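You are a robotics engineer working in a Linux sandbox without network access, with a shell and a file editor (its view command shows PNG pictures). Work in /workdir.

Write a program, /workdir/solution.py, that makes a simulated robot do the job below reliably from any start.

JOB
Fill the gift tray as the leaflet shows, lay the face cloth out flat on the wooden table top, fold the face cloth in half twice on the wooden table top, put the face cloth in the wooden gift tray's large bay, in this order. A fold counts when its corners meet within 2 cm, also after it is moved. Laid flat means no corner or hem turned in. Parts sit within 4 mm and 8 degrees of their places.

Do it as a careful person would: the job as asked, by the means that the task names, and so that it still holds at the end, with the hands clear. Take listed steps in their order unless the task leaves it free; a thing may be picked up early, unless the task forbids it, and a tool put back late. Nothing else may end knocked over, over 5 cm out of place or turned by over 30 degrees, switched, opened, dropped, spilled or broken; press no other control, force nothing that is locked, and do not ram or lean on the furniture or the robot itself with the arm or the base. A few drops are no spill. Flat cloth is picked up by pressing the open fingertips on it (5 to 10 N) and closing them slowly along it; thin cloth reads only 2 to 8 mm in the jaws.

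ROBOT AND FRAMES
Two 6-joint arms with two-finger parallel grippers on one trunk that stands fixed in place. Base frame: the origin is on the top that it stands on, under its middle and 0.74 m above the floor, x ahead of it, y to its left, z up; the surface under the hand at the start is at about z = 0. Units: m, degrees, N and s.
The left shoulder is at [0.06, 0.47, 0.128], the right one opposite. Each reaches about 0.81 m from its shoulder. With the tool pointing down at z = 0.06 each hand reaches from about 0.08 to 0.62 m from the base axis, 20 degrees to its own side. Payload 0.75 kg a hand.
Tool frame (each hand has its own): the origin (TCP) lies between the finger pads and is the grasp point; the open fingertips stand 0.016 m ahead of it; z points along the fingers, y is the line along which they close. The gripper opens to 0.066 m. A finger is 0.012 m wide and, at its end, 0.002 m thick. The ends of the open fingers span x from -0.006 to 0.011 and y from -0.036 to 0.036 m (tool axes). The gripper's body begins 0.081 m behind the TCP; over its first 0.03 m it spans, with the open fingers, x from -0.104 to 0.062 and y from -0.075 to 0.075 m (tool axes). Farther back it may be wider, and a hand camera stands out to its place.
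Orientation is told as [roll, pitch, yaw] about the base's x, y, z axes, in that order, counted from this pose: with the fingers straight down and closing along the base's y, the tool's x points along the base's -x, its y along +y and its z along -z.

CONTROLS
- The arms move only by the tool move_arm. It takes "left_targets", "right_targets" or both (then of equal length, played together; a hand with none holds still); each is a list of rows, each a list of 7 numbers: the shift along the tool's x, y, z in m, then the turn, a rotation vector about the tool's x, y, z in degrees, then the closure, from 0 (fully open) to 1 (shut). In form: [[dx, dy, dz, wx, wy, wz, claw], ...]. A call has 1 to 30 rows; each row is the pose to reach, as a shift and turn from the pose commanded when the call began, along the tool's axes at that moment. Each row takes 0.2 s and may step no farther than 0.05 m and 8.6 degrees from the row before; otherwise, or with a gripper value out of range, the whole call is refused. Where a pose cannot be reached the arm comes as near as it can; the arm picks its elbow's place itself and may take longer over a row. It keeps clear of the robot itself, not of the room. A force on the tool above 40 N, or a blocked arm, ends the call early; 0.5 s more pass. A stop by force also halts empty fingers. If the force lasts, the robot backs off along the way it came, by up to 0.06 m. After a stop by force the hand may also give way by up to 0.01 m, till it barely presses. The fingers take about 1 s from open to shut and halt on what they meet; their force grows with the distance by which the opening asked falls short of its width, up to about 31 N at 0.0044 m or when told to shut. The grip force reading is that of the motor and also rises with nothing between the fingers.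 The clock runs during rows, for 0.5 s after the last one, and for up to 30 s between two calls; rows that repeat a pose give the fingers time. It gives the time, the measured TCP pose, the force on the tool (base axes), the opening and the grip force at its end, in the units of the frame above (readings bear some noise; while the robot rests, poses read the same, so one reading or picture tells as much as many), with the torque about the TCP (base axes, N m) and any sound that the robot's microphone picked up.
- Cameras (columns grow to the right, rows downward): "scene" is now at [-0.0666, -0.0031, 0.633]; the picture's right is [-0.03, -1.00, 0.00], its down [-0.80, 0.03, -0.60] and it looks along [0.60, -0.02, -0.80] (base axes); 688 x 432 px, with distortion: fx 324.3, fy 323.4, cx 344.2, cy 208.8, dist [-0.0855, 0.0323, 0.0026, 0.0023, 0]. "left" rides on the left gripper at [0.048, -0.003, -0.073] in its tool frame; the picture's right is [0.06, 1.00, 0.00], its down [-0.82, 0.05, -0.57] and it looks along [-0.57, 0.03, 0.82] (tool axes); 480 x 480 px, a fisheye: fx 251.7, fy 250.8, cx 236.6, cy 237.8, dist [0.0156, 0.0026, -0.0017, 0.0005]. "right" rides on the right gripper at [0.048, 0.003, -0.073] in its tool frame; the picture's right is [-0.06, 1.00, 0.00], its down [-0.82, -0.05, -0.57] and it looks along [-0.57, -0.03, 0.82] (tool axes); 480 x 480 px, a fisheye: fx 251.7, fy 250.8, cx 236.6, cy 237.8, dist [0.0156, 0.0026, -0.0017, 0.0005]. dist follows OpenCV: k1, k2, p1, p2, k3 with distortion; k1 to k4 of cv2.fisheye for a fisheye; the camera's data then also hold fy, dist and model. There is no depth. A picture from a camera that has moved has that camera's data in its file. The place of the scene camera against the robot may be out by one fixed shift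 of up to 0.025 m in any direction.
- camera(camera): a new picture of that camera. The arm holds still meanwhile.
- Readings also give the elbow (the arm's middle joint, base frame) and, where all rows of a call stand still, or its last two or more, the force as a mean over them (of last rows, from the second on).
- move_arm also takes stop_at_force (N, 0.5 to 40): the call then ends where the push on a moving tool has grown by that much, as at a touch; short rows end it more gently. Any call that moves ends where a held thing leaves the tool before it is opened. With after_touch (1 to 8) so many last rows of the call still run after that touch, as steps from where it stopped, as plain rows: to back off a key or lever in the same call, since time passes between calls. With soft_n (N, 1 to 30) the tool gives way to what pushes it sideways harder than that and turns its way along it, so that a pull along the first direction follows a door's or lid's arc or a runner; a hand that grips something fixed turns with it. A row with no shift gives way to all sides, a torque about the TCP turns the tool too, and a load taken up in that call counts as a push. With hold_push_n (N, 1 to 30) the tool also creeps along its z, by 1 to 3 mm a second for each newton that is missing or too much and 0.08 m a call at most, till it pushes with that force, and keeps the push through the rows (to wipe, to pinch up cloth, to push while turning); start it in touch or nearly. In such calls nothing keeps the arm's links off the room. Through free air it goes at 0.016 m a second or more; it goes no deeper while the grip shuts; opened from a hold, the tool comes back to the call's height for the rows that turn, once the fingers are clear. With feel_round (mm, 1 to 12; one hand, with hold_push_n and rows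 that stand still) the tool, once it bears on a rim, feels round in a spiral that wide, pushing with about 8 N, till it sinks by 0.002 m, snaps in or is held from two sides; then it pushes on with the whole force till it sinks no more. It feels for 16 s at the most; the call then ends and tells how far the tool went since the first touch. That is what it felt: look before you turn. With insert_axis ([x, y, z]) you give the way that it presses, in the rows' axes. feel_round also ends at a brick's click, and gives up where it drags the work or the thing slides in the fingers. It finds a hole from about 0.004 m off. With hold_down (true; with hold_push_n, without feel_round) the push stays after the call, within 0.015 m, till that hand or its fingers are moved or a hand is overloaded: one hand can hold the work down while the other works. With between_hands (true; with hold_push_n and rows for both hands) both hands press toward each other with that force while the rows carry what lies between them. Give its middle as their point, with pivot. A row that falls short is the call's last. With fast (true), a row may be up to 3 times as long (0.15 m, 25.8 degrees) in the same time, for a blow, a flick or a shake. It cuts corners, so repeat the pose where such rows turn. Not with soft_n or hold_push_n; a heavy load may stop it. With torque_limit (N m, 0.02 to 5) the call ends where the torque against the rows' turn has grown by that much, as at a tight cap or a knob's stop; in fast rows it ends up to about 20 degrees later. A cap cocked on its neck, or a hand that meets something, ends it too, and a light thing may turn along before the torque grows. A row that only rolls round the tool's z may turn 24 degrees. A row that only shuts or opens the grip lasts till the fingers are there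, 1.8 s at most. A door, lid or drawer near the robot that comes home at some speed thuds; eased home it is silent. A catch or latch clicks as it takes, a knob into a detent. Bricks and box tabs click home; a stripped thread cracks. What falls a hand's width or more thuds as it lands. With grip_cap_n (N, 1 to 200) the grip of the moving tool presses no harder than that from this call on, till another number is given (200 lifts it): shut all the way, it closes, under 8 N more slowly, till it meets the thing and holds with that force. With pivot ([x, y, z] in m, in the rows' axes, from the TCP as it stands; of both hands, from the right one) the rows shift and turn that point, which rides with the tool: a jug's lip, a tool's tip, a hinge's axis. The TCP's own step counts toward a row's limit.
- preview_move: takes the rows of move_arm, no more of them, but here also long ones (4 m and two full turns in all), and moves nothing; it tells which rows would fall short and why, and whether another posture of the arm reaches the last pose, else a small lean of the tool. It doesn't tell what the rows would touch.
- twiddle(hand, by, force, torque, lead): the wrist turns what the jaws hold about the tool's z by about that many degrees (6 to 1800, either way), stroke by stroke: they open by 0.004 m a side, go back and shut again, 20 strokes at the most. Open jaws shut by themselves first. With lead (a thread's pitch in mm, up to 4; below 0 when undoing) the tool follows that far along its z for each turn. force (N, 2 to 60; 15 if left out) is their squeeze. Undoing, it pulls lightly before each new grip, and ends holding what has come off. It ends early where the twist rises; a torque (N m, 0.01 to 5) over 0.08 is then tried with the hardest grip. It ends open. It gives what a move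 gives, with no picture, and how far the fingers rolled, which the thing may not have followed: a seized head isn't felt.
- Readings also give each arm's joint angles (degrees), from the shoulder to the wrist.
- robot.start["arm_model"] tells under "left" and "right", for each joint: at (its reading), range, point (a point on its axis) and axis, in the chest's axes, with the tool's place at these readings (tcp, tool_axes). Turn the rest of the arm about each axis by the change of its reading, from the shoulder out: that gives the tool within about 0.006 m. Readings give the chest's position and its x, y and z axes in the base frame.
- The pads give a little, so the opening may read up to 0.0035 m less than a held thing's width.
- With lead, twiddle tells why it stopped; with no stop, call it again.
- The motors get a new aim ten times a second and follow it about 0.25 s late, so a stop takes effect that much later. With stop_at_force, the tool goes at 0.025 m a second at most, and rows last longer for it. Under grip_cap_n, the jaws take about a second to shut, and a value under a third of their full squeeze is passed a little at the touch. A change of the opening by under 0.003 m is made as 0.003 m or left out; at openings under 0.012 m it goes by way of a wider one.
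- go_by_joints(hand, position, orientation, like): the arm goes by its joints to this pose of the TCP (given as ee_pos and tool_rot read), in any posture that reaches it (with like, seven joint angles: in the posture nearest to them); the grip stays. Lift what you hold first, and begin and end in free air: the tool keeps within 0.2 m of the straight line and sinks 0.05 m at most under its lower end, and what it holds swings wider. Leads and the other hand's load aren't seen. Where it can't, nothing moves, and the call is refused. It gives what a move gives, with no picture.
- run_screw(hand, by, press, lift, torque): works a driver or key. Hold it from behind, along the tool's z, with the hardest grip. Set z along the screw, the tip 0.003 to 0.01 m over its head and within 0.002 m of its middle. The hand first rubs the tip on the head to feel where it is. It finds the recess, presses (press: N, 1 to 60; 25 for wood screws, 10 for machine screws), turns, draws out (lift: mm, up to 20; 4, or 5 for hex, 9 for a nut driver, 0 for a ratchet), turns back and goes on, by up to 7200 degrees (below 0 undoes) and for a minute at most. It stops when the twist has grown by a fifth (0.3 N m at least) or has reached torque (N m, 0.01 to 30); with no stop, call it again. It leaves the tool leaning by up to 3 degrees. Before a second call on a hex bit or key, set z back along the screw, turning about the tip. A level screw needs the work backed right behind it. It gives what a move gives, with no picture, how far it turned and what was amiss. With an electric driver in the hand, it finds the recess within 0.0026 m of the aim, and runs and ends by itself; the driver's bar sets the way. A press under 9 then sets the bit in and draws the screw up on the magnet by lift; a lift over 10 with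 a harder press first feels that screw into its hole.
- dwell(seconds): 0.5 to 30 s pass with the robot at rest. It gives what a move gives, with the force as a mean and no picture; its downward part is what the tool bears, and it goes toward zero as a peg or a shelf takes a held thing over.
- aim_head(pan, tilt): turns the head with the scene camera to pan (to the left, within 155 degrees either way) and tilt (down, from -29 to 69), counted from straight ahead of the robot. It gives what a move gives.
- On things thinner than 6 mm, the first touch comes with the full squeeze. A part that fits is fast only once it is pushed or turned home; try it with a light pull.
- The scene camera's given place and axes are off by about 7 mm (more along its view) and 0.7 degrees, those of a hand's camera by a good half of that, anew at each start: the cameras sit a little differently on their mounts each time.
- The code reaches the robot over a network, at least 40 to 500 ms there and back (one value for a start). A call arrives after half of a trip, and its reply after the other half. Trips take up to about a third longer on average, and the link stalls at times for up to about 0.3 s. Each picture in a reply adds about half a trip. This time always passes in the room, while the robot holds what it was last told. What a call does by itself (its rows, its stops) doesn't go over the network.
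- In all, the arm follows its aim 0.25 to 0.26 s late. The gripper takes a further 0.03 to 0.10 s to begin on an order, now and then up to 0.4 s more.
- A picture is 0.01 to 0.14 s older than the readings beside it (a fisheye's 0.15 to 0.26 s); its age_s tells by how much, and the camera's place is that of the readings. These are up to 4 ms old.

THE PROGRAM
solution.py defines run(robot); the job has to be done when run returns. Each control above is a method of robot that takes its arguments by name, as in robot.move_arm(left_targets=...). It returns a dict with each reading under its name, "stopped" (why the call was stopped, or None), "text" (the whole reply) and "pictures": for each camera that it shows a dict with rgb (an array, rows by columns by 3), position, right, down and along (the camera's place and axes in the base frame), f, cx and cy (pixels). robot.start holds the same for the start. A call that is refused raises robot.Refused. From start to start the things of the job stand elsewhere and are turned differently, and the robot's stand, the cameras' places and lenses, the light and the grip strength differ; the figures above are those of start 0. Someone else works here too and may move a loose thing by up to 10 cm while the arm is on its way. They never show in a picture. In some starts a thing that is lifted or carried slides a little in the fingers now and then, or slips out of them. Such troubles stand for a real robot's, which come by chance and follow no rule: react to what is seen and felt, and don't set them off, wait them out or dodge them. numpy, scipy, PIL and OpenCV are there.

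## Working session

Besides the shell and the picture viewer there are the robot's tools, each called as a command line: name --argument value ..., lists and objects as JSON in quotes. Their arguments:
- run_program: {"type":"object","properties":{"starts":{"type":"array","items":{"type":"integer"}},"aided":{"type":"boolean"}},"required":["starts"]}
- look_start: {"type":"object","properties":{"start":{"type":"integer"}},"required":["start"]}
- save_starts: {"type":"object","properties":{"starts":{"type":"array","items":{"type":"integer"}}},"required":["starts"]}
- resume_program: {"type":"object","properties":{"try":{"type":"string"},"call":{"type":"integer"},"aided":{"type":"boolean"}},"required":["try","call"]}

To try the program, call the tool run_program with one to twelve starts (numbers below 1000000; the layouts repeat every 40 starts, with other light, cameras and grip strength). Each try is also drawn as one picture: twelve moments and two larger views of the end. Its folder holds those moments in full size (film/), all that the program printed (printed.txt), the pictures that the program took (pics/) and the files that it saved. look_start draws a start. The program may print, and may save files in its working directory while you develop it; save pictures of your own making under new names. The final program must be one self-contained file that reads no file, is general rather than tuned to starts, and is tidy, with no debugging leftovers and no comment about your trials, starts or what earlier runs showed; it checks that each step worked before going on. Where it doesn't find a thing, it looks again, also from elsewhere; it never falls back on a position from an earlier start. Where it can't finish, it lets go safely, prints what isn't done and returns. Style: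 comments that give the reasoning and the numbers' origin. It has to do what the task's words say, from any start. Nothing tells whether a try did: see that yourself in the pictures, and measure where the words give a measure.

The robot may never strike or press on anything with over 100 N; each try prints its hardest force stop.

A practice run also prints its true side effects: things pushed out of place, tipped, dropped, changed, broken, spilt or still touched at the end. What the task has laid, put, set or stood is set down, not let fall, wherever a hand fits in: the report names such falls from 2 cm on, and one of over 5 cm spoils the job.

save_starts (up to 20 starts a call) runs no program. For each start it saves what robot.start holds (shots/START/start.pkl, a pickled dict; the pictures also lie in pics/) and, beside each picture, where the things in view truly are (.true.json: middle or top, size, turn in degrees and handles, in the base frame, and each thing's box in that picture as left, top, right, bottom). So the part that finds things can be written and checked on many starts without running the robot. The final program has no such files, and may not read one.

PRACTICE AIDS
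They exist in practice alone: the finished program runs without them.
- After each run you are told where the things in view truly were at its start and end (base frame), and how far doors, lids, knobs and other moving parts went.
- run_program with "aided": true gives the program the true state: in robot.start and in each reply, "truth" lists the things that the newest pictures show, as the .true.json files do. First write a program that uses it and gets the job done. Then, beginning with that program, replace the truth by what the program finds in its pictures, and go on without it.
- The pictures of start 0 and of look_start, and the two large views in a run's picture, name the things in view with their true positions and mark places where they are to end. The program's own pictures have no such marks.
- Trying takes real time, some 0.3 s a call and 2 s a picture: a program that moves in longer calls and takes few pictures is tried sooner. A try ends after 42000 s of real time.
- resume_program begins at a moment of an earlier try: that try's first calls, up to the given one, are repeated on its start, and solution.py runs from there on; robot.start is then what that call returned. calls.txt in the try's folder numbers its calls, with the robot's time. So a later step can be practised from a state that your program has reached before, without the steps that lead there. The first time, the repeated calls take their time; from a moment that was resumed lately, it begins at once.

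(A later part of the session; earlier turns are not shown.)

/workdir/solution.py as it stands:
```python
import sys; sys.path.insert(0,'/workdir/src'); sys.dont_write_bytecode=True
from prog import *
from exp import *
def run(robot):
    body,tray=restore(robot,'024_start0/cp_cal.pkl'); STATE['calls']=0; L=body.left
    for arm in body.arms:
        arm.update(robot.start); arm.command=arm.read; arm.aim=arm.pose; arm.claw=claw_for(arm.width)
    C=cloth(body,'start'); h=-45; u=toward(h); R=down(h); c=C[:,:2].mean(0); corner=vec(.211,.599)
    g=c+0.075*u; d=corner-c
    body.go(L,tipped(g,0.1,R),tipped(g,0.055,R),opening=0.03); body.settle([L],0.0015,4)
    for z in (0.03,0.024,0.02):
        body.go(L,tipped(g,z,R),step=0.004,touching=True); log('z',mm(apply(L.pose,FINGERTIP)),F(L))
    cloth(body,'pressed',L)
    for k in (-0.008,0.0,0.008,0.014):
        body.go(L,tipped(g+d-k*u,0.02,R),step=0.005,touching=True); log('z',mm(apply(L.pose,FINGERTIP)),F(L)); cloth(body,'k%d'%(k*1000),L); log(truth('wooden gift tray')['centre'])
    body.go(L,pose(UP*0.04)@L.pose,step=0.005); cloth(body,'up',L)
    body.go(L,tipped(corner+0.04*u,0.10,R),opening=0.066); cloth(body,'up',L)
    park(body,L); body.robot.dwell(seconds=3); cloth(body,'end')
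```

```bash
cd /workdir; cat src/f_parts.py; cat src/exp.py src/dbgtools.py
```

```text
from e_cal import *
# ----------------------------------------------------------------------------
# Filling the tray, in the leaflet's order: the dish into the oblong pocket, the
# soap onto the dish, the tin into the round pocket, all with their tops up.
# ----------------------------------------------------------------------------
LEAN = 15           # the hand leans back from the leaflet, which stands right behind the parts
GRIP_DEPTH = 0.012  # fingertips below a part's top: they stay clear of the rim that it goes into
GRIP_FORCE = 14     # some twenty times a part's weight, and gentle on the soap
CARRY_HEIGHT = 0.055    # of a part's foot: just over the tray's walls and the other parts


class Part:
    def __init__(self, name, model, width, height, areas, spot, seat, rim):
        self.name, self.model, self.width, self.height = name, model, width, height
        self.areas = areas                          # of its colour patch, m2
        self.spot, self.seat, self.rim = spot, seat, rim    # its place in the tray; heights of floor and rim there
        self.round = model is TIN
        self.pose = None                            # where it was seen last


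class Filler:
    def __init__(self, body, tray):
        self.body, self.arm, self.tray = body, body.left, tray
        self.dish, self.soap, self.tin = self.parts = [
            Part('soap dish', DISH, 0.0555, 0.032, (0.001, 0.014), OBLONG_POCKET, FLOOR, INSERT_TOP),
            Part('soap', SOAP, 0.043, 0.026, (0.0004, 0.008), OBLONG_POCKET, FLOOR + SLATS, FLOOR + 0.032),
            Part('tin', TIN, 0.046, 0.034, (0.0003, 0.003), ROUND_POCKET, FLOOR, INSERT_TOP)]

    # ---- seeing ----

    def others(self, part=None):
        return [(TRAY, self.tray)] + [(p.model, p.pose) for p in self.parts if p is not part and p.pose is not None]

    def track_tray(self, view, extra):
        """Brings the tray's pose up to date, as this very camera sees it."""
        rest = self.others()[1:] + extra
        T, share, count = fit_pose(view, TRAY, self.tray, rest, 0.003, 0.4, 1, (6, 4, 2, 2))
        log('   tray %.2f %d' % (share, count), mmdeg(offset(T, self.tray)))  #dbg
        if share < 0.4 or count < 40:
            return False
        for part in self.parts:
            if self.in_place(part):
                part.pose = T @ np.linalg.inv(self.tray) @ part.pose
        self.tray = T
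        return True

    def place_of(self, part, near):
        """The part's pose in its place, turned as little as may be from the pose `near`."""
        base = self.tray @ pose(at(part.spot, part.seat))
        if part is self.soap and self.in_place(self.dish):
            seen = np.linalg.inv(self.tray) @ self.dish.pose
            base = self.tray @ flat_pose(seen[:2, 3], part.seat, yaw_of(seen))
        spin = yaw_of(np.linalg.inv(base) @ near)
        return base @ pose(np.zeros(3), turn(UP * (spin if part.round else 180 * round(spin / 180))))

    def in_place(self, part):
        """Seated, with a margin to the 4 mm and 8 degrees that are allowed."""
        if part.pose is None:
            return False
        d = offset(part.pose, self.place_of(part, part.pose))
        return np.linalg.norm(d[:2]) < 0.0032 and abs(d[2]) < 0.0025 and np.linalg.norm(d[3:]) < 5

    def find(self, view, part, extra=()):
        T, share = search(view, part.model, part.areas, [0] if part.round else range(0, 180, 15),
                          self.others(part) + list(extra), z=0.006, tilt=6, rise=0.008)
        log('find', part.name, '%.2f' % share, None if T is None else mm(T[:3, 3]))  #dbg
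        return T if share > 0.45 and -0.015 < T[2, 3] < 0.055 else None

    def survey(self):
        """Looks for the tray and the parts that are not yet in it, with the head."""
        park(self.body, self.arm)
        view = self.body.look()
        _, share, _ = fit_pose(view, TRAY, self.tray, self.others()[1:], 0.001, 0.1, 0.3, (2,))
        if share < 0.5:
            found = find_tray(view)
            if found is not None:
                moved = levelled(found) @ np.linalg.inv(self.tray)
                for part in [p for p in self.parts if self.in_place(p)]:
                    part.pose = moved @ part.pose
                self.tray = levelled(found)
        for part in [p for p in self.parts if not self.in_place(p)]:
            part.pose = None
            part.pose = self.find(view, part)

    def follow(self, view, part, guess, reach):
        """Fits the part near where it should be.  None if it isn't there."""
        rest = self.others(part) + self.arm.fingers(view.tool)
        spin = 0.01 if part.round else 4
        best = fit_pose(view, part.model, guess, rest, 0.004, 4, spin)
        if best[1] < 0.6:
            spins = [0] if part.round else [0, -12, 12]
            start = match(view, part.model, [guess @ pose(np.zeros(3), turn(UP * a)) for a in spins], rest, reach)[0]
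            best = max(best, fit_pose(view, part.model, start, rest, 0.008, 8, 2 * spin, (14, 10, 6, 4, 2, 2)),
                       key=lambda result: result[1])
        log('   see', part.name, '%.2f %d' % best[1:], mmdeg(offset(best[0], guess)), 'tilt %.1f' % tilt_of(best[0])); keep(view, [(part.model, best[0])] + rest, part.name, (0, 1))  #dbg
        return best[0] if best[1] > 0.45 and best[2] > 20 else None

    # ---- picking ----

    def clearance(self, tool, opening, part):
        """Least gap between the fingers and the things around."""
        points = apply(tool, finger_model(opening, -0.025, 0.016).points)
        return min((apply(np.linalg.inv(T), points) @ s.normals.T - s.levels).max(1).min()
                   for model, T in self.others(part) for s in model.solids[:1])

    def choose_grip(self, part, opening):
        """The tool's pose in the part's frame: across its width, where the fingers have room."""
        outward = heading(part.pose[:3, 3] - self.arm.shoulder)
        grips = []
        for spin in range(0, 360, 15) if part.round else (90, 270):
            for lean in (LEAN, 25, 5):
                grip = pose(UP * (part.height - GRIP_DEPTH), down(spin, lean, spin)) @ pose(-FINGERTIP)
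                tool = part.pose @ grip
                if all(self.arm.reaches(pose(UP * z) @ tool) for z in (0, 0.08)):
                    awkward = (abs(wrap(heading(-tool[:2, 0]) - outward / 2)) + 4 * abs(lean - LEAN)
                               + 0.2 * np.linalg.norm(offset(tool, self.arm.aim)[3:]))
                    grips.append((min(self.clearance(tool, opening, part), 0.006) - 0.00004 * awkward, grip))
        if not grips:
            raise Trouble('the %s is out of reach' % part.name)
        return max(grips, key=lambda g: g[0])[1]

    def travel(self, T, height, **options):
        """Up to `height` (of the TCP), across, and down to T."""
        here = self.arm.aim
        return self.body.go(self.arm, pose(UP * max(0, height - here[2, 3])) @ here,
                            pose(UP * max(0, height - T[2, 3])) @ T, T, **options)

    def pick(self, part):
        """Takes the part.  Gives its pose in the tool frame, or None if it wasn't there to be taken."""
        body, arm = self.body, self.arm
        opening = min(part.width + 0.012, FULL_OPENING)
        # Look from 6 cm above, then with the fingertips just over its top, till it lies between them.
        rise = 0.065
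        for _ in range(6):
            if rise > 0.05:
                grip = self.choose_grip(part, opening)
                self.travel(pose(UP * rise) @ part.pose @ grip, 0.10, opening=opening)
            else:
                body.go(arm, pose(rise * part.pose[:3, 2]) @ part.pose @ grip)
                body.settle([arm])
            view = body.look(arm)
            before, part.pose = part.pose, self.follow(view, part, part.pose, 30)
            if part.pose is None:
                part.pose, rise = self.find(view, part, arm.fingers(view.tool)), 0.065
                if part.pose is None:
                    return None
                continue
            d = offset(part.pose @ grip, before @ grip)
            if rise < 0.05 and np.linalg.norm(d[:3]) < 0.003 and np.linalg.norm(d[3:]) < 5:
                break
            if np.linalg.norm(d[:3]) < 0.02:
                grip, rise = self.choose_grip(part, opening) if rise > 0.05 else grip, GRIP_DEPTH + 0.012
        else:
            return None
        stopped = body.go(arm, part.pose @ grip, step=0.005, stop_at_force=8)
        if not stopped or np.linalg.norm(offset(arm.pose, part.pose @ grip)[:3]) < 0.004:
            body.grip(arm, 0, grip_cap_n=GRIP_FORCE)
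            if self.holds(part):
                held, part.pose = np.linalg.inv(arm.pose) @ part.pose, None
                held[1, 3] -= apply(held, UP * (part.height - GRIP_DEPTH))[1]   # the jaws have centred it
                return held
        self.let_go(part)
        return None

    def holds(self, part):
        return abs(self.arm.width - part.width + 0.001) < 0.004     # the pads give, so it reads a little less

    def let_go(self, part):
        self.body.grip(self.arm, max(part.width + 0.011, self.arm.width))
        self.body.go(self.arm, pose(UP * 0.05) @ self.arm.pose, step=0.012)

    # ---- placing ----

    def see_held(self, part, held):
        """The held part and the tray in one picture, so that the camera's own errors drop out."""
        if not self.holds(part):
            return None
        view = self.body.look(self.arm)
        T = self.follow(view, part, view.tool @ held, 40)
        if T is not None:
            held = np.linalg.inv(view.tool) @ T
        self.tray_seen = self.track_tray(view, [(part.model, view.tool @ held)] + self.arm.fingers(view.tool))
        return held

    def lower(self, seat):
        """Down to the touch.  The joints' friction scatters the hand by more than the clearance,
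        so a part that the rim holds up is stirred about under a light push till it slips in."""
        body, arm = self.body, self.arm
        body.go(arm, seat, step=0.0025, stop_at_force=5, touching=True)
        for angle in (0, 90):
            if arm.pose[2, 3] > seat[2, 3] + 0.0045:
                aside = 0.0035 * at(toward(yaw_of(self.tray) + 90 + angle), 0)
                body.go(arm, *[pose(k * aside + 0.001 * UP) @ seat for k in (1, -1, 0)], step=0.002, touching=True)

    def put(self, part, held):
        """Sets the held part into its place and lets go."""
        body, arm = self.body, self.arm
        # It is turned so that the hand ends up facing ahead, as near as the part's symmetry allows.
        ahead = pose(np.zeros(3), down(0, LEAN)) @ held
        bias = np.zeros(3)

        def tool_at(z):
            return pose(bias + UP * (z - part.seat)) @ self.place_of(part, ahead) @ np.linalg.inv(held)

        z = over = CARRY_HEIGHT + 0.01 * (part is not self.dish)
        hover = part.rim + 0.003
        self.travel(tool_at(over), tool_at(over)[2, 3], step=0.025)
        for _ in range(16):
            held = self.see_held(part, held)
            if held is None:
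                return
            d = offset(arm.pose @ held, self.place_of(part, arm.pose @ held))
            log('put', part.name, mmdeg(d), mm(bias))  #dbg
            if z < hover:
                highest = apply(arm.pose @ held, part.model.solids[0].low)[:, 2].max() - self.tray[2, 3]
                if np.linalg.norm(d[:2]) < 0.005 and highest < part.rim - 0.002:
                    break
                # Caught on the rim, it tips toward the side where there is room.
                tipped = at((arm.pose @ held)[:2, 2] - self.tray[:2, 2], 0)
                bias = np.clip(bias + np.clip(tipped / 0.04, -1, 1) * 0.001, -0.003, 0.003)
            if z == hover and self.tray_seen and np.linalg.norm((d[:3] - bias)[:2]) < 0.0015 and np.linalg.norm(d[3:]) < 2:
                z = part.seat - 0.002       # aimed a little low, to make sure of the touch
                self.lower(tool_at(z))
            else:
                z = hover if self.tray_seen else over
                body.go(arm, tool_at(z), step=0.012)
                body.settle([arm], 0.001, 5)
        else:
            body.go(arm, pose(-UP * 0.06) @ arm.aim, step=0.004, stop_at_force=5, touching=True)
        part.pose = arm.pose @ held
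        self.let_go(part)
        view = body.look(arm)
        self.track_tray(view, arm.fingers(view.tool))
        part.pose = self.follow(view, part, part.pose, 30)

    def fill(self):
        self.survey()
        for part in self.parts:
            for _ in range(6):
                if part.pose is None:
                    self.survey()
                if self.in_place(part):
                    break
                held = None if part.pose is None else self.pick(part)
                if held is not None:
                    self.put(part, held)
                    log('RESULT', part.name, None if part.pose is None else mmdeg(offset(part.pose, self.place_of(part, part.pose))))  #dbg
            if not self.in_place(part):
                raise Trouble('the %s is not in its place' % part.name)
"""experiment helpers on top of prog"""
from prog import *
def resume0(robot):
    body,tray=restore(robot,'024_start0/cp_cal.pkl'); STATE['calls']=0
    for arm,p in ((body.left,(0.25,0.38,0.2)),(body.right,(0.25,-0.42,0.2))):
        arm.update(robot.start); arm.command=pose(p,down(0)); arm.aim=arm.pose; arm.claw=claw_for(arm.width)
    body.robot.aim_head(**HEAD); return body,tray
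def cloth(body,tag,arm=None):
    v=body.look(arm); t=truth('face cloth'); C=np.array(t['own_corners']); keep(v,[],tag,marks=[c for c in C] if arm is None else [])
    D=max(np.linalg.norm(a[:2]-b[:2]) for a in C for b in C)
    log('CLOTH',tag,((C-C[3])*1000).round().astype(int)[:3].tolist(),C[3],'max %.0f'%(D*1000),'top',t['top_z'],t.get('lies_open')); return C
def F(arm): return np.round(STATE['reply'].get(arm.side+'_force',[0,0,0]),1)
def tipped(xy,z,R): return pose(at(xy,z),R)@pose(-FINGERTIP)
def pinch(body,goals,op,push=7,cap=14,rows=5,final=0.0):
    """goals {arm:(xy,R)}"""
    body.move({a:[(tipped(xy,0.08,R),op),(tipped(xy,0.03,R),op)] for a,(xy,R) in goals.items()}); body.settle(list(goals),0.0015,4)
    for a,(xy,R) in goals.items():
        body.go(a,tipped(xy,-0.012,R),step=0.004,stop_at_force=5,touching=True); log('touch',mm(apply(a.pose,FINGERTIP)),F(a))
    s=body.move({a:[(None,final)] for a in goals},rows=rows,hold_push_n=push,grip_cap_n=cap)
    for a in goals: log('pinched',a.width,mm(apply(a.pose,FINGERTIP)),s)
def straddle(robot,depth=0.025,op=0.066,push=4,cap=14,hang=0.22,lean0=0,lean1=0,start=0.20,zend=0.012,rel=0.05,watch=True,inset=0.008):
    body,tray=resume0(robot); L,Rr=body.arms
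    C=cloth(body,'start'); c=C[:,:2].mean(0); h=-45; u=toward(h)
    if watch: body.go(Rr,pose((0.14,-0.12,0.07),down(75,35,75)))
    R=down(h); g=c+depth*u
    pinch(body,{L:(g,R)},op,push,cap); cloth(body,'pinched',L); cloth(body,'pinched',Rr)
    body.go(L,tipped(g+0.01*u,0.06,down(h,lean0/2,h+180)),tipped(g+0.06*u,0.15,down(h,lean0,h+180)),step=0.02); cloth(body,'lift',Rr)
    body.go(L,tipped(g+0.11*u+(0,0.05),hang+0.03,down(h,lean0,h+180)),step=0.02); cloth(body,'hang',Rr); park(body,Rr)
    bay=apply(tray,at(LARGE_BAY,0))[:2]; e=bay-(0.111-depth-inset)*u
    Rl=down(h,lean1,h+180)
    body.go(L,tipped(e+start*u,hang+0.07,Rl),step=0.03); cloth(body,'over')
    body.go(L,tipped(e+start*u,hang-0.02,Rl),step=0.02); cloth(body,'touch'); cloth(body,'touch',L)
    body.go(L,tipped(e+0.6*start*u,hang-0.07,Rl),step=0.015); cloth(body,'half'); 
    body.go(L,tipped(e+0.03*u,0.06,down(h,lean1/2,h+180)),tipped(e,0.025,R),tipped(e,zend,R),step=0.012); cloth(body,'laid',L)
    body.move({L:[(None,rel)]},rows=4); cloth(body,'open',L)
    body.go(L,tipped(e,0.07,R),step=0.006); cloth(body,'up',L)
    body.go(L,tipped(e+0.03*u,0.13,R)); cloth(body,'up2',L)
    park(body,L); cloth(body,'end')
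"""Development only: logging and overlays."""
import time, pickle
_f=None; _t0=time.time(); KEPT=[]; STATE={'calls':0,'time':0,'truth':{}}
def log(*a):
    global _f
    if _f is None: _f=open('log.txt','w')
    print('%3d %5.1f'%(STATE['calls'],STATE['time']),*a,file=_f,flush=True)
def mm(v): return '['+' '.join('%.1f'%(1000*x) for x in v)+']'
def mmdeg(d): return mm(d[:3])+'('+' '.join('%.1f'%x for x in d[3:])+')'
def keep(view,scene,tag,fitted=(0,),marks=()):
    im=np.clip(view.rgb,0,255).astype(np.uint8)[:,:,::-1].copy(); k=2
    im=cv2.resize(im,None,fx=k,fy=k,interpolation=cv2.INTER_CUBIC)
    pt=lambda a:tuple(int(round(((q+.5)*k-.5)*16)) for q in a)
    for w in (fitted if scene else ()):
        P,n,f,wt=find_edges(view,[scene[w]]+scene[:w]+scene[w+1:],2); u=view.project(apply(scene[w][1],P))
        for a,b in zip(u,f):
            g=np.linalg.norm(a-b); cv2.circle(im,pt(a),20,(0,0,255) if np.isnan(g) else (0,255,0) if g<1 else (0,255,255),-1,cv2.LINE_AA,4)
    for i,P in enumerate(marks):
        for a in view.project(np.atleast_2d(P)): cv2.circle(im,pt(a),36,[(0,255,0),(0,0,255),(255,255,0),(0,255,255)][i%4],-1,cv2.LINE_AA,4)
    if view.fisheye: im=cv2.rotate(im,cv2.ROTATE_180)
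    KEPT.append(tag); cv2.imwrite('k%03d_%s.jpg'%(STATE['calls'],tag.replace(' ','')),im,[1,88])
class Spy:
    def __init__(s,robot):
        s._r=robot; s.start=robot.start; s.Refused=robot.Refused; s._see(robot.start)
        s._f=None if isinstance(robot,Replay) else open('rec.pkl','wb'); s._rec('start',{},robot.start)
    def _rec(s,n,k,r):
        if s._f: pickle.dump((n,k,dict(r)),s._f); s._f.flush()
    def _see(s,r):
        STATE['time']=r.get('time',STATE['time']); STATE['reply']=r
        for t in r.get('truth') or []: STATE['truth'][t['name']]=t
    def __getattr__(s,n):
        f=getattr(s._r,n)
        def g(**k):
            r=f(**k); STATE['calls']+=1; s._see(r); s._rec(n,k,r); return r
        return g
def checkpoint(name,*objs):
    body=objs[0]; r=body.robot; body.robot=None; pickle.dump((STATE['calls'],objs),open('cp_%s.pkl'%name,'wb')); body.robot=r; log('CHECKPOINT',name)
def restore(robot,path):
    n,objs=pickle.load(open('/workdir/runs/'+path,'rb')); objs[0].robot=Spy(robot); STATE['calls']=n; return objs
def truth(name):
    return STATE['truth'].get(name)
def records(run):
    import glob
    f=open(sorted(glob.glob('/workdir/runs/%s*/rec.pkl'%run))[-1],'rb'); out=[]
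    while True:
        try: out.append(pickle.load(f))
        except EOFError: return out
class Replay:
    Refused=KeyError
    def __init__(s,run,skip=0): s.r=records(run); s.i=skip; s.start=s.r[skip][2]
    def __getattr__(s,n):
        def g(**k):
            s.i+=1; m,_,r=s.r[s.i]; assert m==n,(s.i,m,n); return r
        return g
def keep_outline(view,o,tag,z=0.003,marks=()):
    """the picture rectified to the table, seen from above (x up, y left)"""
    m=o.middle; n=260; k=0.001
    g=np.stack(np.meshgrid(np.arange(-n,n),np.arange(-n,n)),-1); P=np.dstack([m[0]-g[...,1]*k,m[1]-g[...,0]*k,np.full(g.shape[:2],z)])
    im=np.clip(view.sample(view.project(P)),0,255).astype(np.uint8)[:,:,::-1].copy()
    pt=lambda p:(int(round(n-(p[1]-m[1])/k)),int(round(n-(p[0]-m[0])/k)))
    for p,c in zip(o.points[::2],o.clear[::2]): cv2.circle(im,pt(p),0,(0,255,0) if c else (0,0,255),-1)
    for c in o.corners: cv2.line(im,pt(c.xy),pt(c.inside(.02)),(0,255,255),1); cv2.putText(im,'%.0f/%.1f'%(c.angle,c.rough*1000),pt(c.inside(.03)),0,.4,(255,255,255),1)
    for i,p in enumerate(marks): cv2.circle(im,pt(p),2,[(0,255,0),(0,0,255),(255,255,0),(0,255,255)][i%4],-1)
    cv2.imwrite('k%03d_%s.jpg'%(STATE['calls'],tag.replace(' ','')),im,[1,90])
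```

```bash
cd /workdir; cat src/b_fit.py; cat tmp/main_parts.py tmp/main_cal.py tmp/e1.py tmp/ks.py tmp/ps.sh
```

```text
from a_geom import *
# ----------------------------------------------------------------------------
# Fitting solid models to a picture.  A model's edges are projected, the colour
# step that each should show is predicted by casting a ray on either side of
# it, and the pose is moved till the predicted steps lie on the seen ones.
# ----------------------------------------------------------------------------
WOOD = vec(185, 146, 100)       # the table top; every picture is balanced to this colour
HAZE = 10                       # added before taking a hue, so that the noise of near-black has none
SIDE_SHADE = 0.62               # upright faces get about this share of the light on level ones


class Solid:
    """A convex block between two level outlines (counter-clockwise), maybe with holes."""

    def __init__(self, foot, z0, z1, colour, top=None, holes=()):
        top = foot if top is None else top
        self.low = np.column_stack([foot, np.full(len(foot), z0)])
        self.high = np.column_stack([top, np.full(len(top), z1)])
        sides = unit(np.cross(np.roll(self.low, -1, 0) - self.low, self.high - self.low))
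        self.normals = np.vstack([sides, UP, -UP])
        self.levels = np.r_[np.sum(sides * self.low, 1), z1, -z0]
        self.colour, self.holes = vec(*colour), holes

    def span(self, origin, dirs):
        """Where rays enter and leave the block, and the faces there."""
        slope = dirs @ self.normals.T
        t = (self.levels - self.normals @ origin) / np.where(np.abs(slope) < 1e-9, 1e-9, slope)
        t_in, t_out = np.where(slope < 0, t, -9), np.where(slope >= 0, t, 9)
        return t_in.max(1), t_out.min(1), t_in.argmax(1), t_out.argmin(1)

    def hit(self, origin, dirs):
        """Range to the block along each ray (inf for a miss) and the upward part of the face hit."""
        t_in, t_out, face, _ = self.span(origin, dirs)
        up = self.normals[face, 2]
        for hole in self.holes:
            h_in, h_out, _, h_face = hole.span(origin, dirs)
            through = (h_in < t_in + 1e-6) & (h_out > t_in)
            t_in, up = np.where(through, h_out, t_in), np.where(through, -hole.normals[h_face, 2], up)
        return np.where((t_in < t_out - 1e-6) & (t_in > 0), t_in, np.inf), up

    def edges(self):
        pairs = [(ring, np.roll(ring, -1, 0)) for ring in (self.low, self.high)] + [(self.low, self.high)]
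        own = np.concatenate([np.stack(pair, 1) for pair in pairs])
        return np.concatenate([own] + [hole.edges() for hole in self.holes])


def rectangle(x0, x1, y0, y1):
    return vec([x0, y0], [x1, y0], [x1, y1], [x0, y1])


def centred(size_x, size_y, x=0.0, y=0.0):
    return rectangle(x - size_x / 2, x + size_x / 2, y - size_y / 2, y + size_y / 2)


def circle(radius, x=0.0, y=0.0):
    return np.array([radius * toward(a) + (x, y) for a in range(0, 360, 10)])


class Model:
    """Solids in one frame, with points spread along their edges.

    It is recognised by the patch of colour that passes the test `own`; that patch lies
    within `radius` of the point `pivot`.
    """

    def __init__(self, solids, spacing=0.003, own=None, pivot=(0, 0, 0), radius=0.1):
        self.solids, self.own, self.pivot, self.radius = solids, own, vec(*pivot), radius
        points, tangents = [], []
        for a, b in np.concatenate([s.edges() for s in solids]):
            n = max(1, round(np.linalg.norm(b - a) / spacing))
            points.append(a + (np.arange(n)[:, None] + 0.5) / n * (b - a))
            tangents.append(np.tile(unit(b - a), (n, 1)))
        self.points, self.tangents = np.concatenate(points), np.concatenate(tangents)


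def balance(view):
    """Scales the picture's channels so that the table has its standard colour."""
    h, w = view.rgb.shape[:2]
    pixels = np.mgrid[8:w:8, 8:h:8].reshape(2, -1).T
    pixels = pixels[view.shows(pixels)]
    spots = view.on_level(pixels, 0.0)
    colours = view.rgb[pixels[:, 1], pixels[:, 0]] + 1
    red, blue = np.log(colours[:, 0] / colours[:, 1]), np.log(colours[:, 2] / colours[:, 1])
    wood = (spots[:, 0] < 0.8) & (red > 0.1) & (red < 0.4) & (blue < -0.22) & (colours[:, 1] > 60)
    if wood.sum() > 40:
        view.rgb = view.rgb * (WOOD / np.median(colours[wood], 0)).astype(np.float32)
    return view


def render(view, scene, pixels):
    """Expected colour (zero where unknown) and range at the pixels for a scene of (model, pose) pairs."""
    dirs = view.rays(pixels)
    ranges, colours = np.full(len(dirs), np.inf), np.zeros((len(dirs), 3))
    for model, T in scene:
        origin, local = (view.T[:3, 3] - T[:3, 3]) @ T[:3, :3], dirs @ T[:3, :3]
        for solid in model.solids:
            t, up = solid.hit(origin, local)
            nearer = t < ranges - 1e-5
            ranges[nearer] = t[nearer]
            colours[nearer] = solid.colour * np.where(up[nearer, None] > 0.9, 1.0, SIDE_SHADE)
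    return colours, ranges


def looks(rgb):
    """Hue and a little of the brightness: shadows change the latter, so it counts less."""
    return np.concatenate([unit(rgb + HAZE), 0.12 * np.log(rgb.sum(-1, keepdims=True) + 3 * HAZE)], -1)


def visible_edges(view, scene):
    """The edge points of the scene's first model that should show as a clean step.

    Gives them with their pixels, normals in the picture, and the looks of both sides;
    the first side is always a known surface, the second is nan if it is not.
    """
    model, T = scene[0]
    points = apply(T, model.points)
    pixels = view.project(points)
    along = view.project(points + 0.001 * model.tangents @ T[:3, :3].T) - pixels
    distance = np.linalg.norm(points - view.T[:3, 3], axis=1)
    # Edges that point nearly at the camera have no clear direction in the picture.
    keep = view.shows(pixels, 6) & (np.linalg.norm(along, axis=1) * distance > 0.0003 * view.focal[0])
    points, pixels, distance = model.points[keep], pixels[keep], distance[keep]
    normal = unit(along[keep])[:, ::-1] * (1, -1)
    colours, ranges = render(view, scene, np.concatenate([pixels + k * normal for k in (-0.1, 0.1, -1.5, 1.5)]))
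    sides, ranges = looks(colours).reshape(4, -1, 4), ranges.reshape(4, -1)
    step, beyond = sides[1] - sides[0], np.abs(sides[:2] - sides[2:]).max(0)
    # No second step may lie within the blur's width; beside a step in hue, one in shade does no harm.
    in_hue = np.linalg.norm(step[:, :3], axis=1) > 0.05
    alone = (beyond[:, :3].max(1) < 0.025) & (in_hue | (beyond[:, 3] < 0.01))
    keep = (np.abs(ranges[:2].min(0) - distance) < 0.0015) & (np.linalg.norm(step, axis=1) > 0.03) & alone
    sides = np.where(colours.reshape(4, -1, 3)[:2].any(-1, keepdims=True), sides[:2], np.nan)
    flip = np.isnan(sides[0, :, :1])
    normal, sides = np.where(flip, -normal, normal), np.where(flip, sides[::-1], sides)
    return points[keep], pixels[keep], normal[keep], sides[0, keep], sides[1, keep]


def find_edges(view, scene, reach):
    """Looks up to `reach` pixels across each visible edge point for the step that it should make.

    Gives the model's points, their normals, the pixels found (nan for none) and weights.
    """
    points, pixels, normal, first, second = visible_edges(view, scene)
    if not len(points):
        return points, normal, pixels, np.zeros(0)
    ks = np.arange(-reach - 2.5, reach + 2.6, 0.5)
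    line = pixels[:, None] + ks[:, None] * normal[:, None]
    along = normal[:, None, ::-1] * (1, -1)
    profile = np.mean([view.sample(line + k * along) for k in (-1.5, 0, 1.5)], 0)
    # Steps are peaks of the colour's change, its grey part turned down.
    change = profile[:, 6:-2] - profile[:, 2:-6]
    change = np.linalg.norm(change - 0.6 * change.mean(-1, keepdims=True), axis=-1)
    peak = (change[:, 1:-1] >= change[:, :-2]) & (change[:, 1:-1] > change[:, 2:])
    ks, seen = ks[5:-5], looks(profile)
    before, after, first, second = seen[:, 1:-9], seen[:, 9:-1], first[:, None], second[:, None]
    # Of several steps the best is the one that goes the expected way between the expected colours.
    # Against an unknown background any step away from the thing's own colour will do.
    off_before = np.linalg.norm(before - first, axis=-1)
    known = np.sum((after - before) * (second - first), -1) / np.sum((second - first) ** 2, -1)
    unknown = (np.linalg.norm(after - first, axis=-1) - off_before) / 0.1
    off_after = np.linalg.norm(after - second, axis=-1)
    score = np.clip(np.where(np.isnan(known), unknown, known), 0, 1) * peak * np.exp(
        -((off_before + np.where(np.isnan(known), off_before, off_after)) / 0.3) ** 2 - 0.5 * (ks / (reach + 1)) ** 2)
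    best, rows = score.argmax(1), np.arange(len(score))
    a, b, c = (change[rows, best + k] for k in range(3))
    found = pixels + (ks[best] + 0.25 * (a - c) / np.minimum(a - 2 * b + c, -1e-6))[:, None] * normal
    found[score[rows, best] < 0.15] = np.nan
    return points, normal, found, np.minimum(b / 25, 1) * np.sqrt(score[rows, best])


def fit(views, arrange, spread, reaches, start=0.0):
    """Finds the parameters x for which arrange(x), a (camera pose, scene) for each view, matches the pictures.

    The edges of each scene's first entry are used, sought within each of `reaches` in turn.
    x is drawn toward zero with the standard deviations `spread`.  Gives x, and for each
    view the share and number of the visible edge points that are met within a pixel.
    """
    spread = np.asarray(spread, float)
    z = start / spread
    for reach in reaches:
        edges = []
        for view, (camera, scene) in zip(views, arrange(z * spread)):
            view.T = camera
            edges.append(find_edges(view, scene, reach))
        # Neighbouring points err alike, so no picture counts for more than 150 of them.
        weight = np.concatenate([w * np.sqrt(150 / max(len(w), 150)) for _, _, _, w in edges])

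        def gaps(z):
            return [np.sum((view.project(apply(scene[0][1], points), camera) - found) * normal, 1)
                    for view, (camera, scene), (points, normal, found, _) in zip(views, arrange(z * spread), edges)]

        def residuals(z):       # Cauchy's loss: a wrong edge far off pulls little
            g, scale = np.nan_to_num(np.concatenate(gaps(z))), reach / 4
            return np.r_[weight * np.sign(g) * scale * np.sqrt(np.log1p((g / scale) ** 2)), 0.5 * z]

        z = least_squares(residuals, z, method='lm', max_nfev=10 * (len(z) + 1)).x
    for view, (camera, _) in zip(views, arrange(z * spread)):
        view.T = camera
    met = [np.abs(np.nan_to_num(g, nan=9)) < 1 for g in gaps(z)]
    return z * spread, [(m.sum() / max(len(m), 1), int(m.sum())) for m in met]


def fit_pose(view, model, T, rest, shift, tilt, spin, reaches=(8, 5, 3, 2)):
    """The model's pose near T, with the share and number of its edge points that are met.

    shift (m), tilt and spin (degrees) say how far off T may be; `rest` is the rest of the scene.
    """
    camera, pivot, back = view.T, pose(model.pivot), pose(-model.pivot)

    def placed(x):
        return nudged(T @ pivot, x) @ back

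    x, [met] = fit([view], lambda x: [(camera, [(model, placed(x))] + rest)],
                   [*np.broadcast_to(shift, 3), tilt, tilt, spin], reaches)
    return (placed(x), *met)


def match(view, model, poses, rest, reach):
    """Coarse search: draws the model in each pose and slides the patch of its own colour
    `reach` pixels around.  The poses share one pivot.  Gives them slid home, the best first."""
    pivot = apply(poses[0], model.pivot)
    middle = view.project(pivot)
    half = model.radius * view.focal[0] / np.linalg.norm(pivot - view.T[:3, 3])
    cell = max(1.0, half / 24)

    def grid(cells):
        return middle + cell * np.stack(np.meshgrid(*[np.arange(-cells, cells + 1)] * 2), -1)

    n, m = int(half / cell), int(reach / cell) + 1

    def drawn(scene, cells):
        colours, _ = render(view, scene, grid(cells).reshape(-1, 2))
        return model.own(*tints(colours)).reshape(2 * cells + 1, -1).astype(np.float32)

    seen = view.sample(grid(n + m), cv2.GaussianBlur(view.mask(model.own).astype(np.float32), (0, 0), 0.4 * cell))
    seen *= 1 - cv2.dilate(drawn(rest, n + m), np.ones((3, 3)))     # known things of a like colour
    results = []
    for T in poses:
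        patch = cv2.GaussianBlur(drawn([(model, T)], n), (0, 0), 0.6)
        _, score, _, place = cv2.minMaxLoc(cv2.matchTemplate(seen, patch - 0.3 * cv2.dilate(
            patch, np.ones((7, 7))), cv2.TM_CCORR))
        moved = view.on_level(middle + cell * (vec(*place) - m), pivot[2])[0]
        results.append((-score / np.sqrt(patch.sum() + 1), pose(moved - pivot) @ T))
    return [T for _, T in sorted(results, key=lambda r: r[0])]


def blobs(view, mask, z, smallest, largest):
    """The outlines (n x 2, on the level z) of the mask's patches within an area range, largest first."""
    mask = cv2.morphologyEx(cv2.morphologyEx(mask, cv2.MORPH_CLOSE, np.ones((3, 3))), cv2.MORPH_OPEN, np.ones((3, 3)))
    found = []
    for contour in cv2.findContours(mask, cv2.RETR_EXTERNAL, cv2.CHAIN_APPROX_NONE)[0]:
        if len(contour) > 12:
            outline = view.on_level(contour[:, 0], z)[:, :2].astype(np.float32)
            if smallest < cv2.contourArea(outline) < largest:
                found.append(outline)
    return sorted(found, key=cv2.contourArea, reverse=True)
def run(robot):
    body=Body(Spy(robot)); tray=calibrate(body); checkpoint('cal',body,tray)
    t=truth('wooden gift tray'); log('TRUE tray',t['centre'],t['yaw'])
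    f=Filler(body,tray); f.fill(); park(body,body.left); checkpoint('filled',body,f); body.look()
def run(robot):
    body=Body(Spy(robot)); tray=calibrate(body); checkpoint('cal',body,tray)
    t=truth('wooden gift tray'); log('TRUE tray',t['centre'],t['yaw'])
from exp import *
def run(robot):
    body,tray=restore(robot,'024_start0/cp_cal.pkl'); STATE['calls']=0; L=body.left
    for arm in body.arms:
        arm.update(robot.start); arm.command=arm.read; arm.aim=arm.pose; arm.claw=claw_for(arm.width)
    C=cloth(body,'start'); h=-45; u=toward(h); R=down(h); c=C[:,:2].mean(0); corner=vec(.211,.599)
    g=c+0.075*u; d=corner-c
    body.go(L,tipped(g,0.1,R),tipped(g,0.055,R),opening=0.03); body.settle([L],0.0015,4)
    for z in (0.03,0.024,0.02):
        body.go(L,tipped(g,z,R),step=0.004,touching=True); log('z',mm(apply(L.pose,FINGERTIP)),F(L))
    cloth(body,'pressed',L)
    for k in (-0.008,0.0,0.008,0.014):
        body.go(L,tipped(g+d-k*u,0.02,R),step=0.005,touching=True); log('z',mm(apply(L.pose,FINGERTIP)),F(L)); cloth(body,'k%d'%(k*1000),L); log(truth('wooden gift tray')['centre'])
    body.go(L,pose(UP*0.04)@L.pose,step=0.005); cloth(body,'up',L)
    body.go(L,tipped(corner+0.04*u,0.10,R),opening=0.066); cloth(body,'up',L)
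    park(body,L); body.robot.dwell(seconds=3); cloth(body,'end')
import sys,glob,cv2,numpy as np,os
# ks.py run pattern[,pattern] cols H [crop x0,y0,x1,y1 as fractions]
run=sorted(glob.glob(f'/workdir/runs/{sys.argv[1]}*'))[-1]; fs=[f for p in sys.argv[2].split(',') for f in sorted(glob.glob(f'{run}/k*{p}*.jpg'))]
cols=int(sys.argv[3]); H=int(sys.argv[4]); ims=[]
for f in fs[:24]:
    im=cv2.imread(f); h,w=im.shape[:2]
    c=eval(sys.argv[5]) if len(sys.argv)>5 and w!=h else eval(sys.argv[6]) if len(sys.argv)>6 and w==h else (0,0,1,1)
    im=im[int(c[1]*h):int(c[3]*h),int(c[0]*w):int(c[2]*w)]
    k=H/max(im.shape[:2]); im=cv2.resize(im,None,fx=k,fy=k,interpolation=cv2.INTER_AREA); o=np.zeros((H,H,3),np.uint8); o[:im.shape[0],:im.shape[1]]=im[:H,:H]
    cv2.putText(o,os.path.basename(f)[1:-4],(4,16),0,.55,(0,255,255),2); ims.append(o)
while len(ims)%cols: ims.append(np.zeros_like(ims[0]))
cv2.imwrite('/workdir/tmp/m.png',np.vstack([np.hstack(ims[i:i+cols]) for i in range(0,len(ims),cols)]))
# ps.sh run : summary of the puts
for d in /workdir/runs/$1_start*; do echo == $d $(tail -1 $d/log.txt | cut -c1-10); grep -E "put|RESULT|left the" $d/log.txt | cut -c11-90 | awk '{printf "%s | ", $0} /RESULT/{print ""}' | sed 's/put //g; s/\[0.0 0.0 0.0\]//g; s/([^)]*)//g; s/soap dish//g; s/soap//g; s/tin//g; s/  */ /g'; done
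```

```bash
cd /workdir; ls runs; ls runs/009_start0 runs/016_start0 runs/017_start0 | head -60; for r in 009 016 017; do echo "== $r"; cat runs/${r}_start0/solution.py 2>/dev/null; done
```

```text
000_off
002_start1
004_start0
005_start0
006_start0
007_start0
008_start0
009_start0
010_start0
011_start0
012_start0
013_start0
014_start0
015_start0
016_start0
017_start0
018_start0
019_start0
020_start0
021_start0
021_start17
021_start3
022_start0
022_start3
023_start0
023_start3
024_start0
024_start3
025_start1
025_start2
025_start35
025_start4
025_start5
025_start6
025_start7
025_start8
026_start1
026_start10
026_start11
026_start12
026_start6
026_start9
027_start0
028_start0
029_start0
runs/009_start0:
calls.txt
film
film.png
log.txt
pics
printed.txt
shots.pkl
solution.py

runs/016_start0:
calls.txt
film
film.png
log.txt
pics
printed.txt
shots.pkl
solution.py

runs/017_start0:
calls.txt
film
film.png
log.txt
pics
printed.txt
shots.pkl
solution.py
== 009
import sys; sys.path.insert(0,'/workdir/src')
from dev0 import *
def run(robot):
    b=Bot(robot); h='right'
    robot.aim_head(pan=-3,tilt=55)
    C=b.cloth('start')
    d=unit((C[1]-C[3])[:2]); g=C[3][:2]+d*0.035
    R=down(ang(d))
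    pinch(b,{'right':(g,R)})
    b.go('drag',step=0.03,right=[(P(g,0.045),R),(A(0.27,0.05,0.045),R),(A(0.27,0.05,0.022),R)])
    b.go('open',right=(None,None,0.3)); b.go('up',right=(A(0.27,0.03,0.08),))
    park(b); C=b.cloth('dragged')
    T={}
    e=unit((C[0]-C[3])[:2]); n=A(-e[1],e[0])
    T['left']=(C[3][:2]+0.025*(e+n),down(ang(e+n)))
    T['right']=(C[0][:2]+0.025*(-e+n),down(ang(-e+n)))
    pinch(b,T)
    w=0.128; y=-0.02
    def both(x,z,lean=0): return dict(left=(A(x,y+w,z),down(-45,lean,-45)),right=(A(x,y-w,z),down(45,lean,45)))
    def seq(*L): return {h:[l[h] for l in L] for h in('left','right')}
    b.go('lift',step=0.025,**seq(both(0.27,0.08),both(0.44,0.32,40)))
    b.cloth('hang')
    b.go('lay',step=0.025,**seq(both(0.44,0.27,40),both(0.27,0.07,20),both(0.19,0.035,0),both(0.185,0.02,0)))
    b.go('open',left=(None,None,0.3),right=(None,None,0.3)); b.go('up',**both(0.19,0.12))
    park(b); resync(b); C=b.cloth('flat')
    b.log('calls',b.n)
    for k in range(4):
        T={}
        i,j=((2,1),(3,0))[k%2]
        e=unit((C[j]-C[i])[:2]); n=A(e[1],-e[0])*(1 if k%2==0 else -1)
        T['left']=(C[i][:2]+0.02*e+0.014*n,down(-90))
        T['right']=(C[j][:2]-0.02*e+0.014*n,down(90))
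        pinch(b,T,pic=True,op=0.4,gap=(.004,.004,.005,.005)[k]); b.cloth('pinched')
        b.go('raise',step=0.02,**{h:(P(T[h][0]+0.02*n,0.09),) for h in T}); b.cloth('raised')
        b.go('lower',step=0.02,**{h:[(P(T[h][0],0.04),),(P(T[h][0],0.02),)] for h in T})
        b.go('open',left=(None,None,0.2),right=(None,None,0.2))
        b.go('up',**{h:(P(T[h][0],0.12),) for h in T}); park(b); resync(b); C=b.cloth('again')
== 016
import sys; sys.path.insert(0,'/workdir/src')
from dev0 import *
def run(robot):
    b=parked(robot)
    C=b.cloth('flat')
    T={}
    e=unit((C[1]-C[2])[:2]); n=A(e[1],-e[0])
    T['left']=(C[2][:2]+0.02*e+0.014*n,down(-90))
    T['right']=(C[1][:2]-0.02*e+0.014*n,down(90))
    pinch(b,T,gap=0.0,cap=9); C=b.cloth('pinched')
    tg={'left':C[3][:2]+0.011*e-0.035*n,'right':C[0][:2]-0.029*e-0.033*n}
    b.go('fold',step=0.025,**{h:[(P(T[h][0]+(tg[h]-T[h][0])*u,z),) for u,z in((0.05,0.05),(0.25,0.10),(0.5,0.115),(0.75,0.09),(1,0.045))] for h in T})
    b.reach(**{h:P(tg[h],0.027) for h in T}); b.cloth('down')
    b.go('open',left=(None,None,0.3),right=(None,None,0.3))
    b.go('up',**{h:(P(tg[h],0.12),) for h in T}); park(b); resync(b); C=b.cloth('fold1')
    e=unit((C[2]-C[1])[:2]); n=A(e[1],-e[0]); h='right'
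    g=(C[0]+C[1])[:2]/2+0.073*n+0.012*e
    pinch(b,{h:(g,down(ang(n)))},op=0.25,pic=True,gap=0.0,cap=9); C=b.cloth('pinched')
    tg=(C[2]+C[3])[:2]/2+0.073*n-0.033*e
    b.go('fold',step=0.025,**{h:[(P(g+(tg-g)*u,z),) for u,z in((0.05,0.05),(0.25,0.10),(0.5,0.11),(0.75,0.09),(1,0.055))]})
    b.reach(**{h:P(tg,0.035)}); b.cloth('down'); b.cam(h,'down')
    b.go('open',right=(None,None,0.1)); b.cam(h,'open')
    b.go('up',right=(P(tg,0.08),)); b.cam(h,'up');park(b); resync(b); C=rel(b,b.cloth('fold2'))
    o=outline(b); b.log(o.min(0),o.max(0))
    b.go('look',left=(A(.2,.09,.07),down(-45))); b.cam('left','corner'); park(b); resync(b)
== 017
import sys; sys.path.insert(0,'/workdir/src')
from dev0 import *
def run(robot):
    b=parked(robot); h='right'
    C=b.cloth('fold1')
    b.go('over',right=[(A(.24,-.02,.1),down(0),0.),(A(.24,-.02,.045),)])
    b.go('touch',step=0.004,right=(b.cmd[h][0]-A(0,0,0.045),),kw=dict(stop_at_force=5))
    b.go('drag',step=0.006,right=(b.cmd[h][0]+A(0.0,-0.045,0),)); b.go('up',right=(b.cmd[h][0]+A(0,0,.05),)); C=b.cloth('shifted')
    e=unit((C[2]-C[1])[:2]); n=A(e[1],-e[0]); h='right'
    g=(C[0]+C[1])[:2]/2+0.073*n+0.02*e
    pinch(b,{h:(g,down(ang(n)))},op=0.2,pic=True,gap=0.0,cap=14); C=b.cloth('pinched')
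    tg=(C[2]+C[3])[:2]/2+0.073*n-0.042*e
    b.go('fold',step=0.025,**{h:[(P(g+(tg-g)*u,z),) for u,z in((0.05,0.05),(0.25,0.10),(0.5,0.11),(0.75,0.09),(1,0.055))]})
    b.reach(**{h:P(tg,0.035)}); b.cloth('down'); b.cam(h,'down')
    b.go('open',right=(None,None,0.0)); b.cam(h,'open')
    b.go('up',right=(P(tg,0.08),)); b.cam(h,'up');park(b); resync(b); C=rel(b,b.cloth('fold2'))
    o=outline(b); b.log(o.min(0),o.max(0))
    b.go('look',left=(A(.2,.05,.07),down(-45))); b.cam('left','corner'); park(b); resync(b)
```

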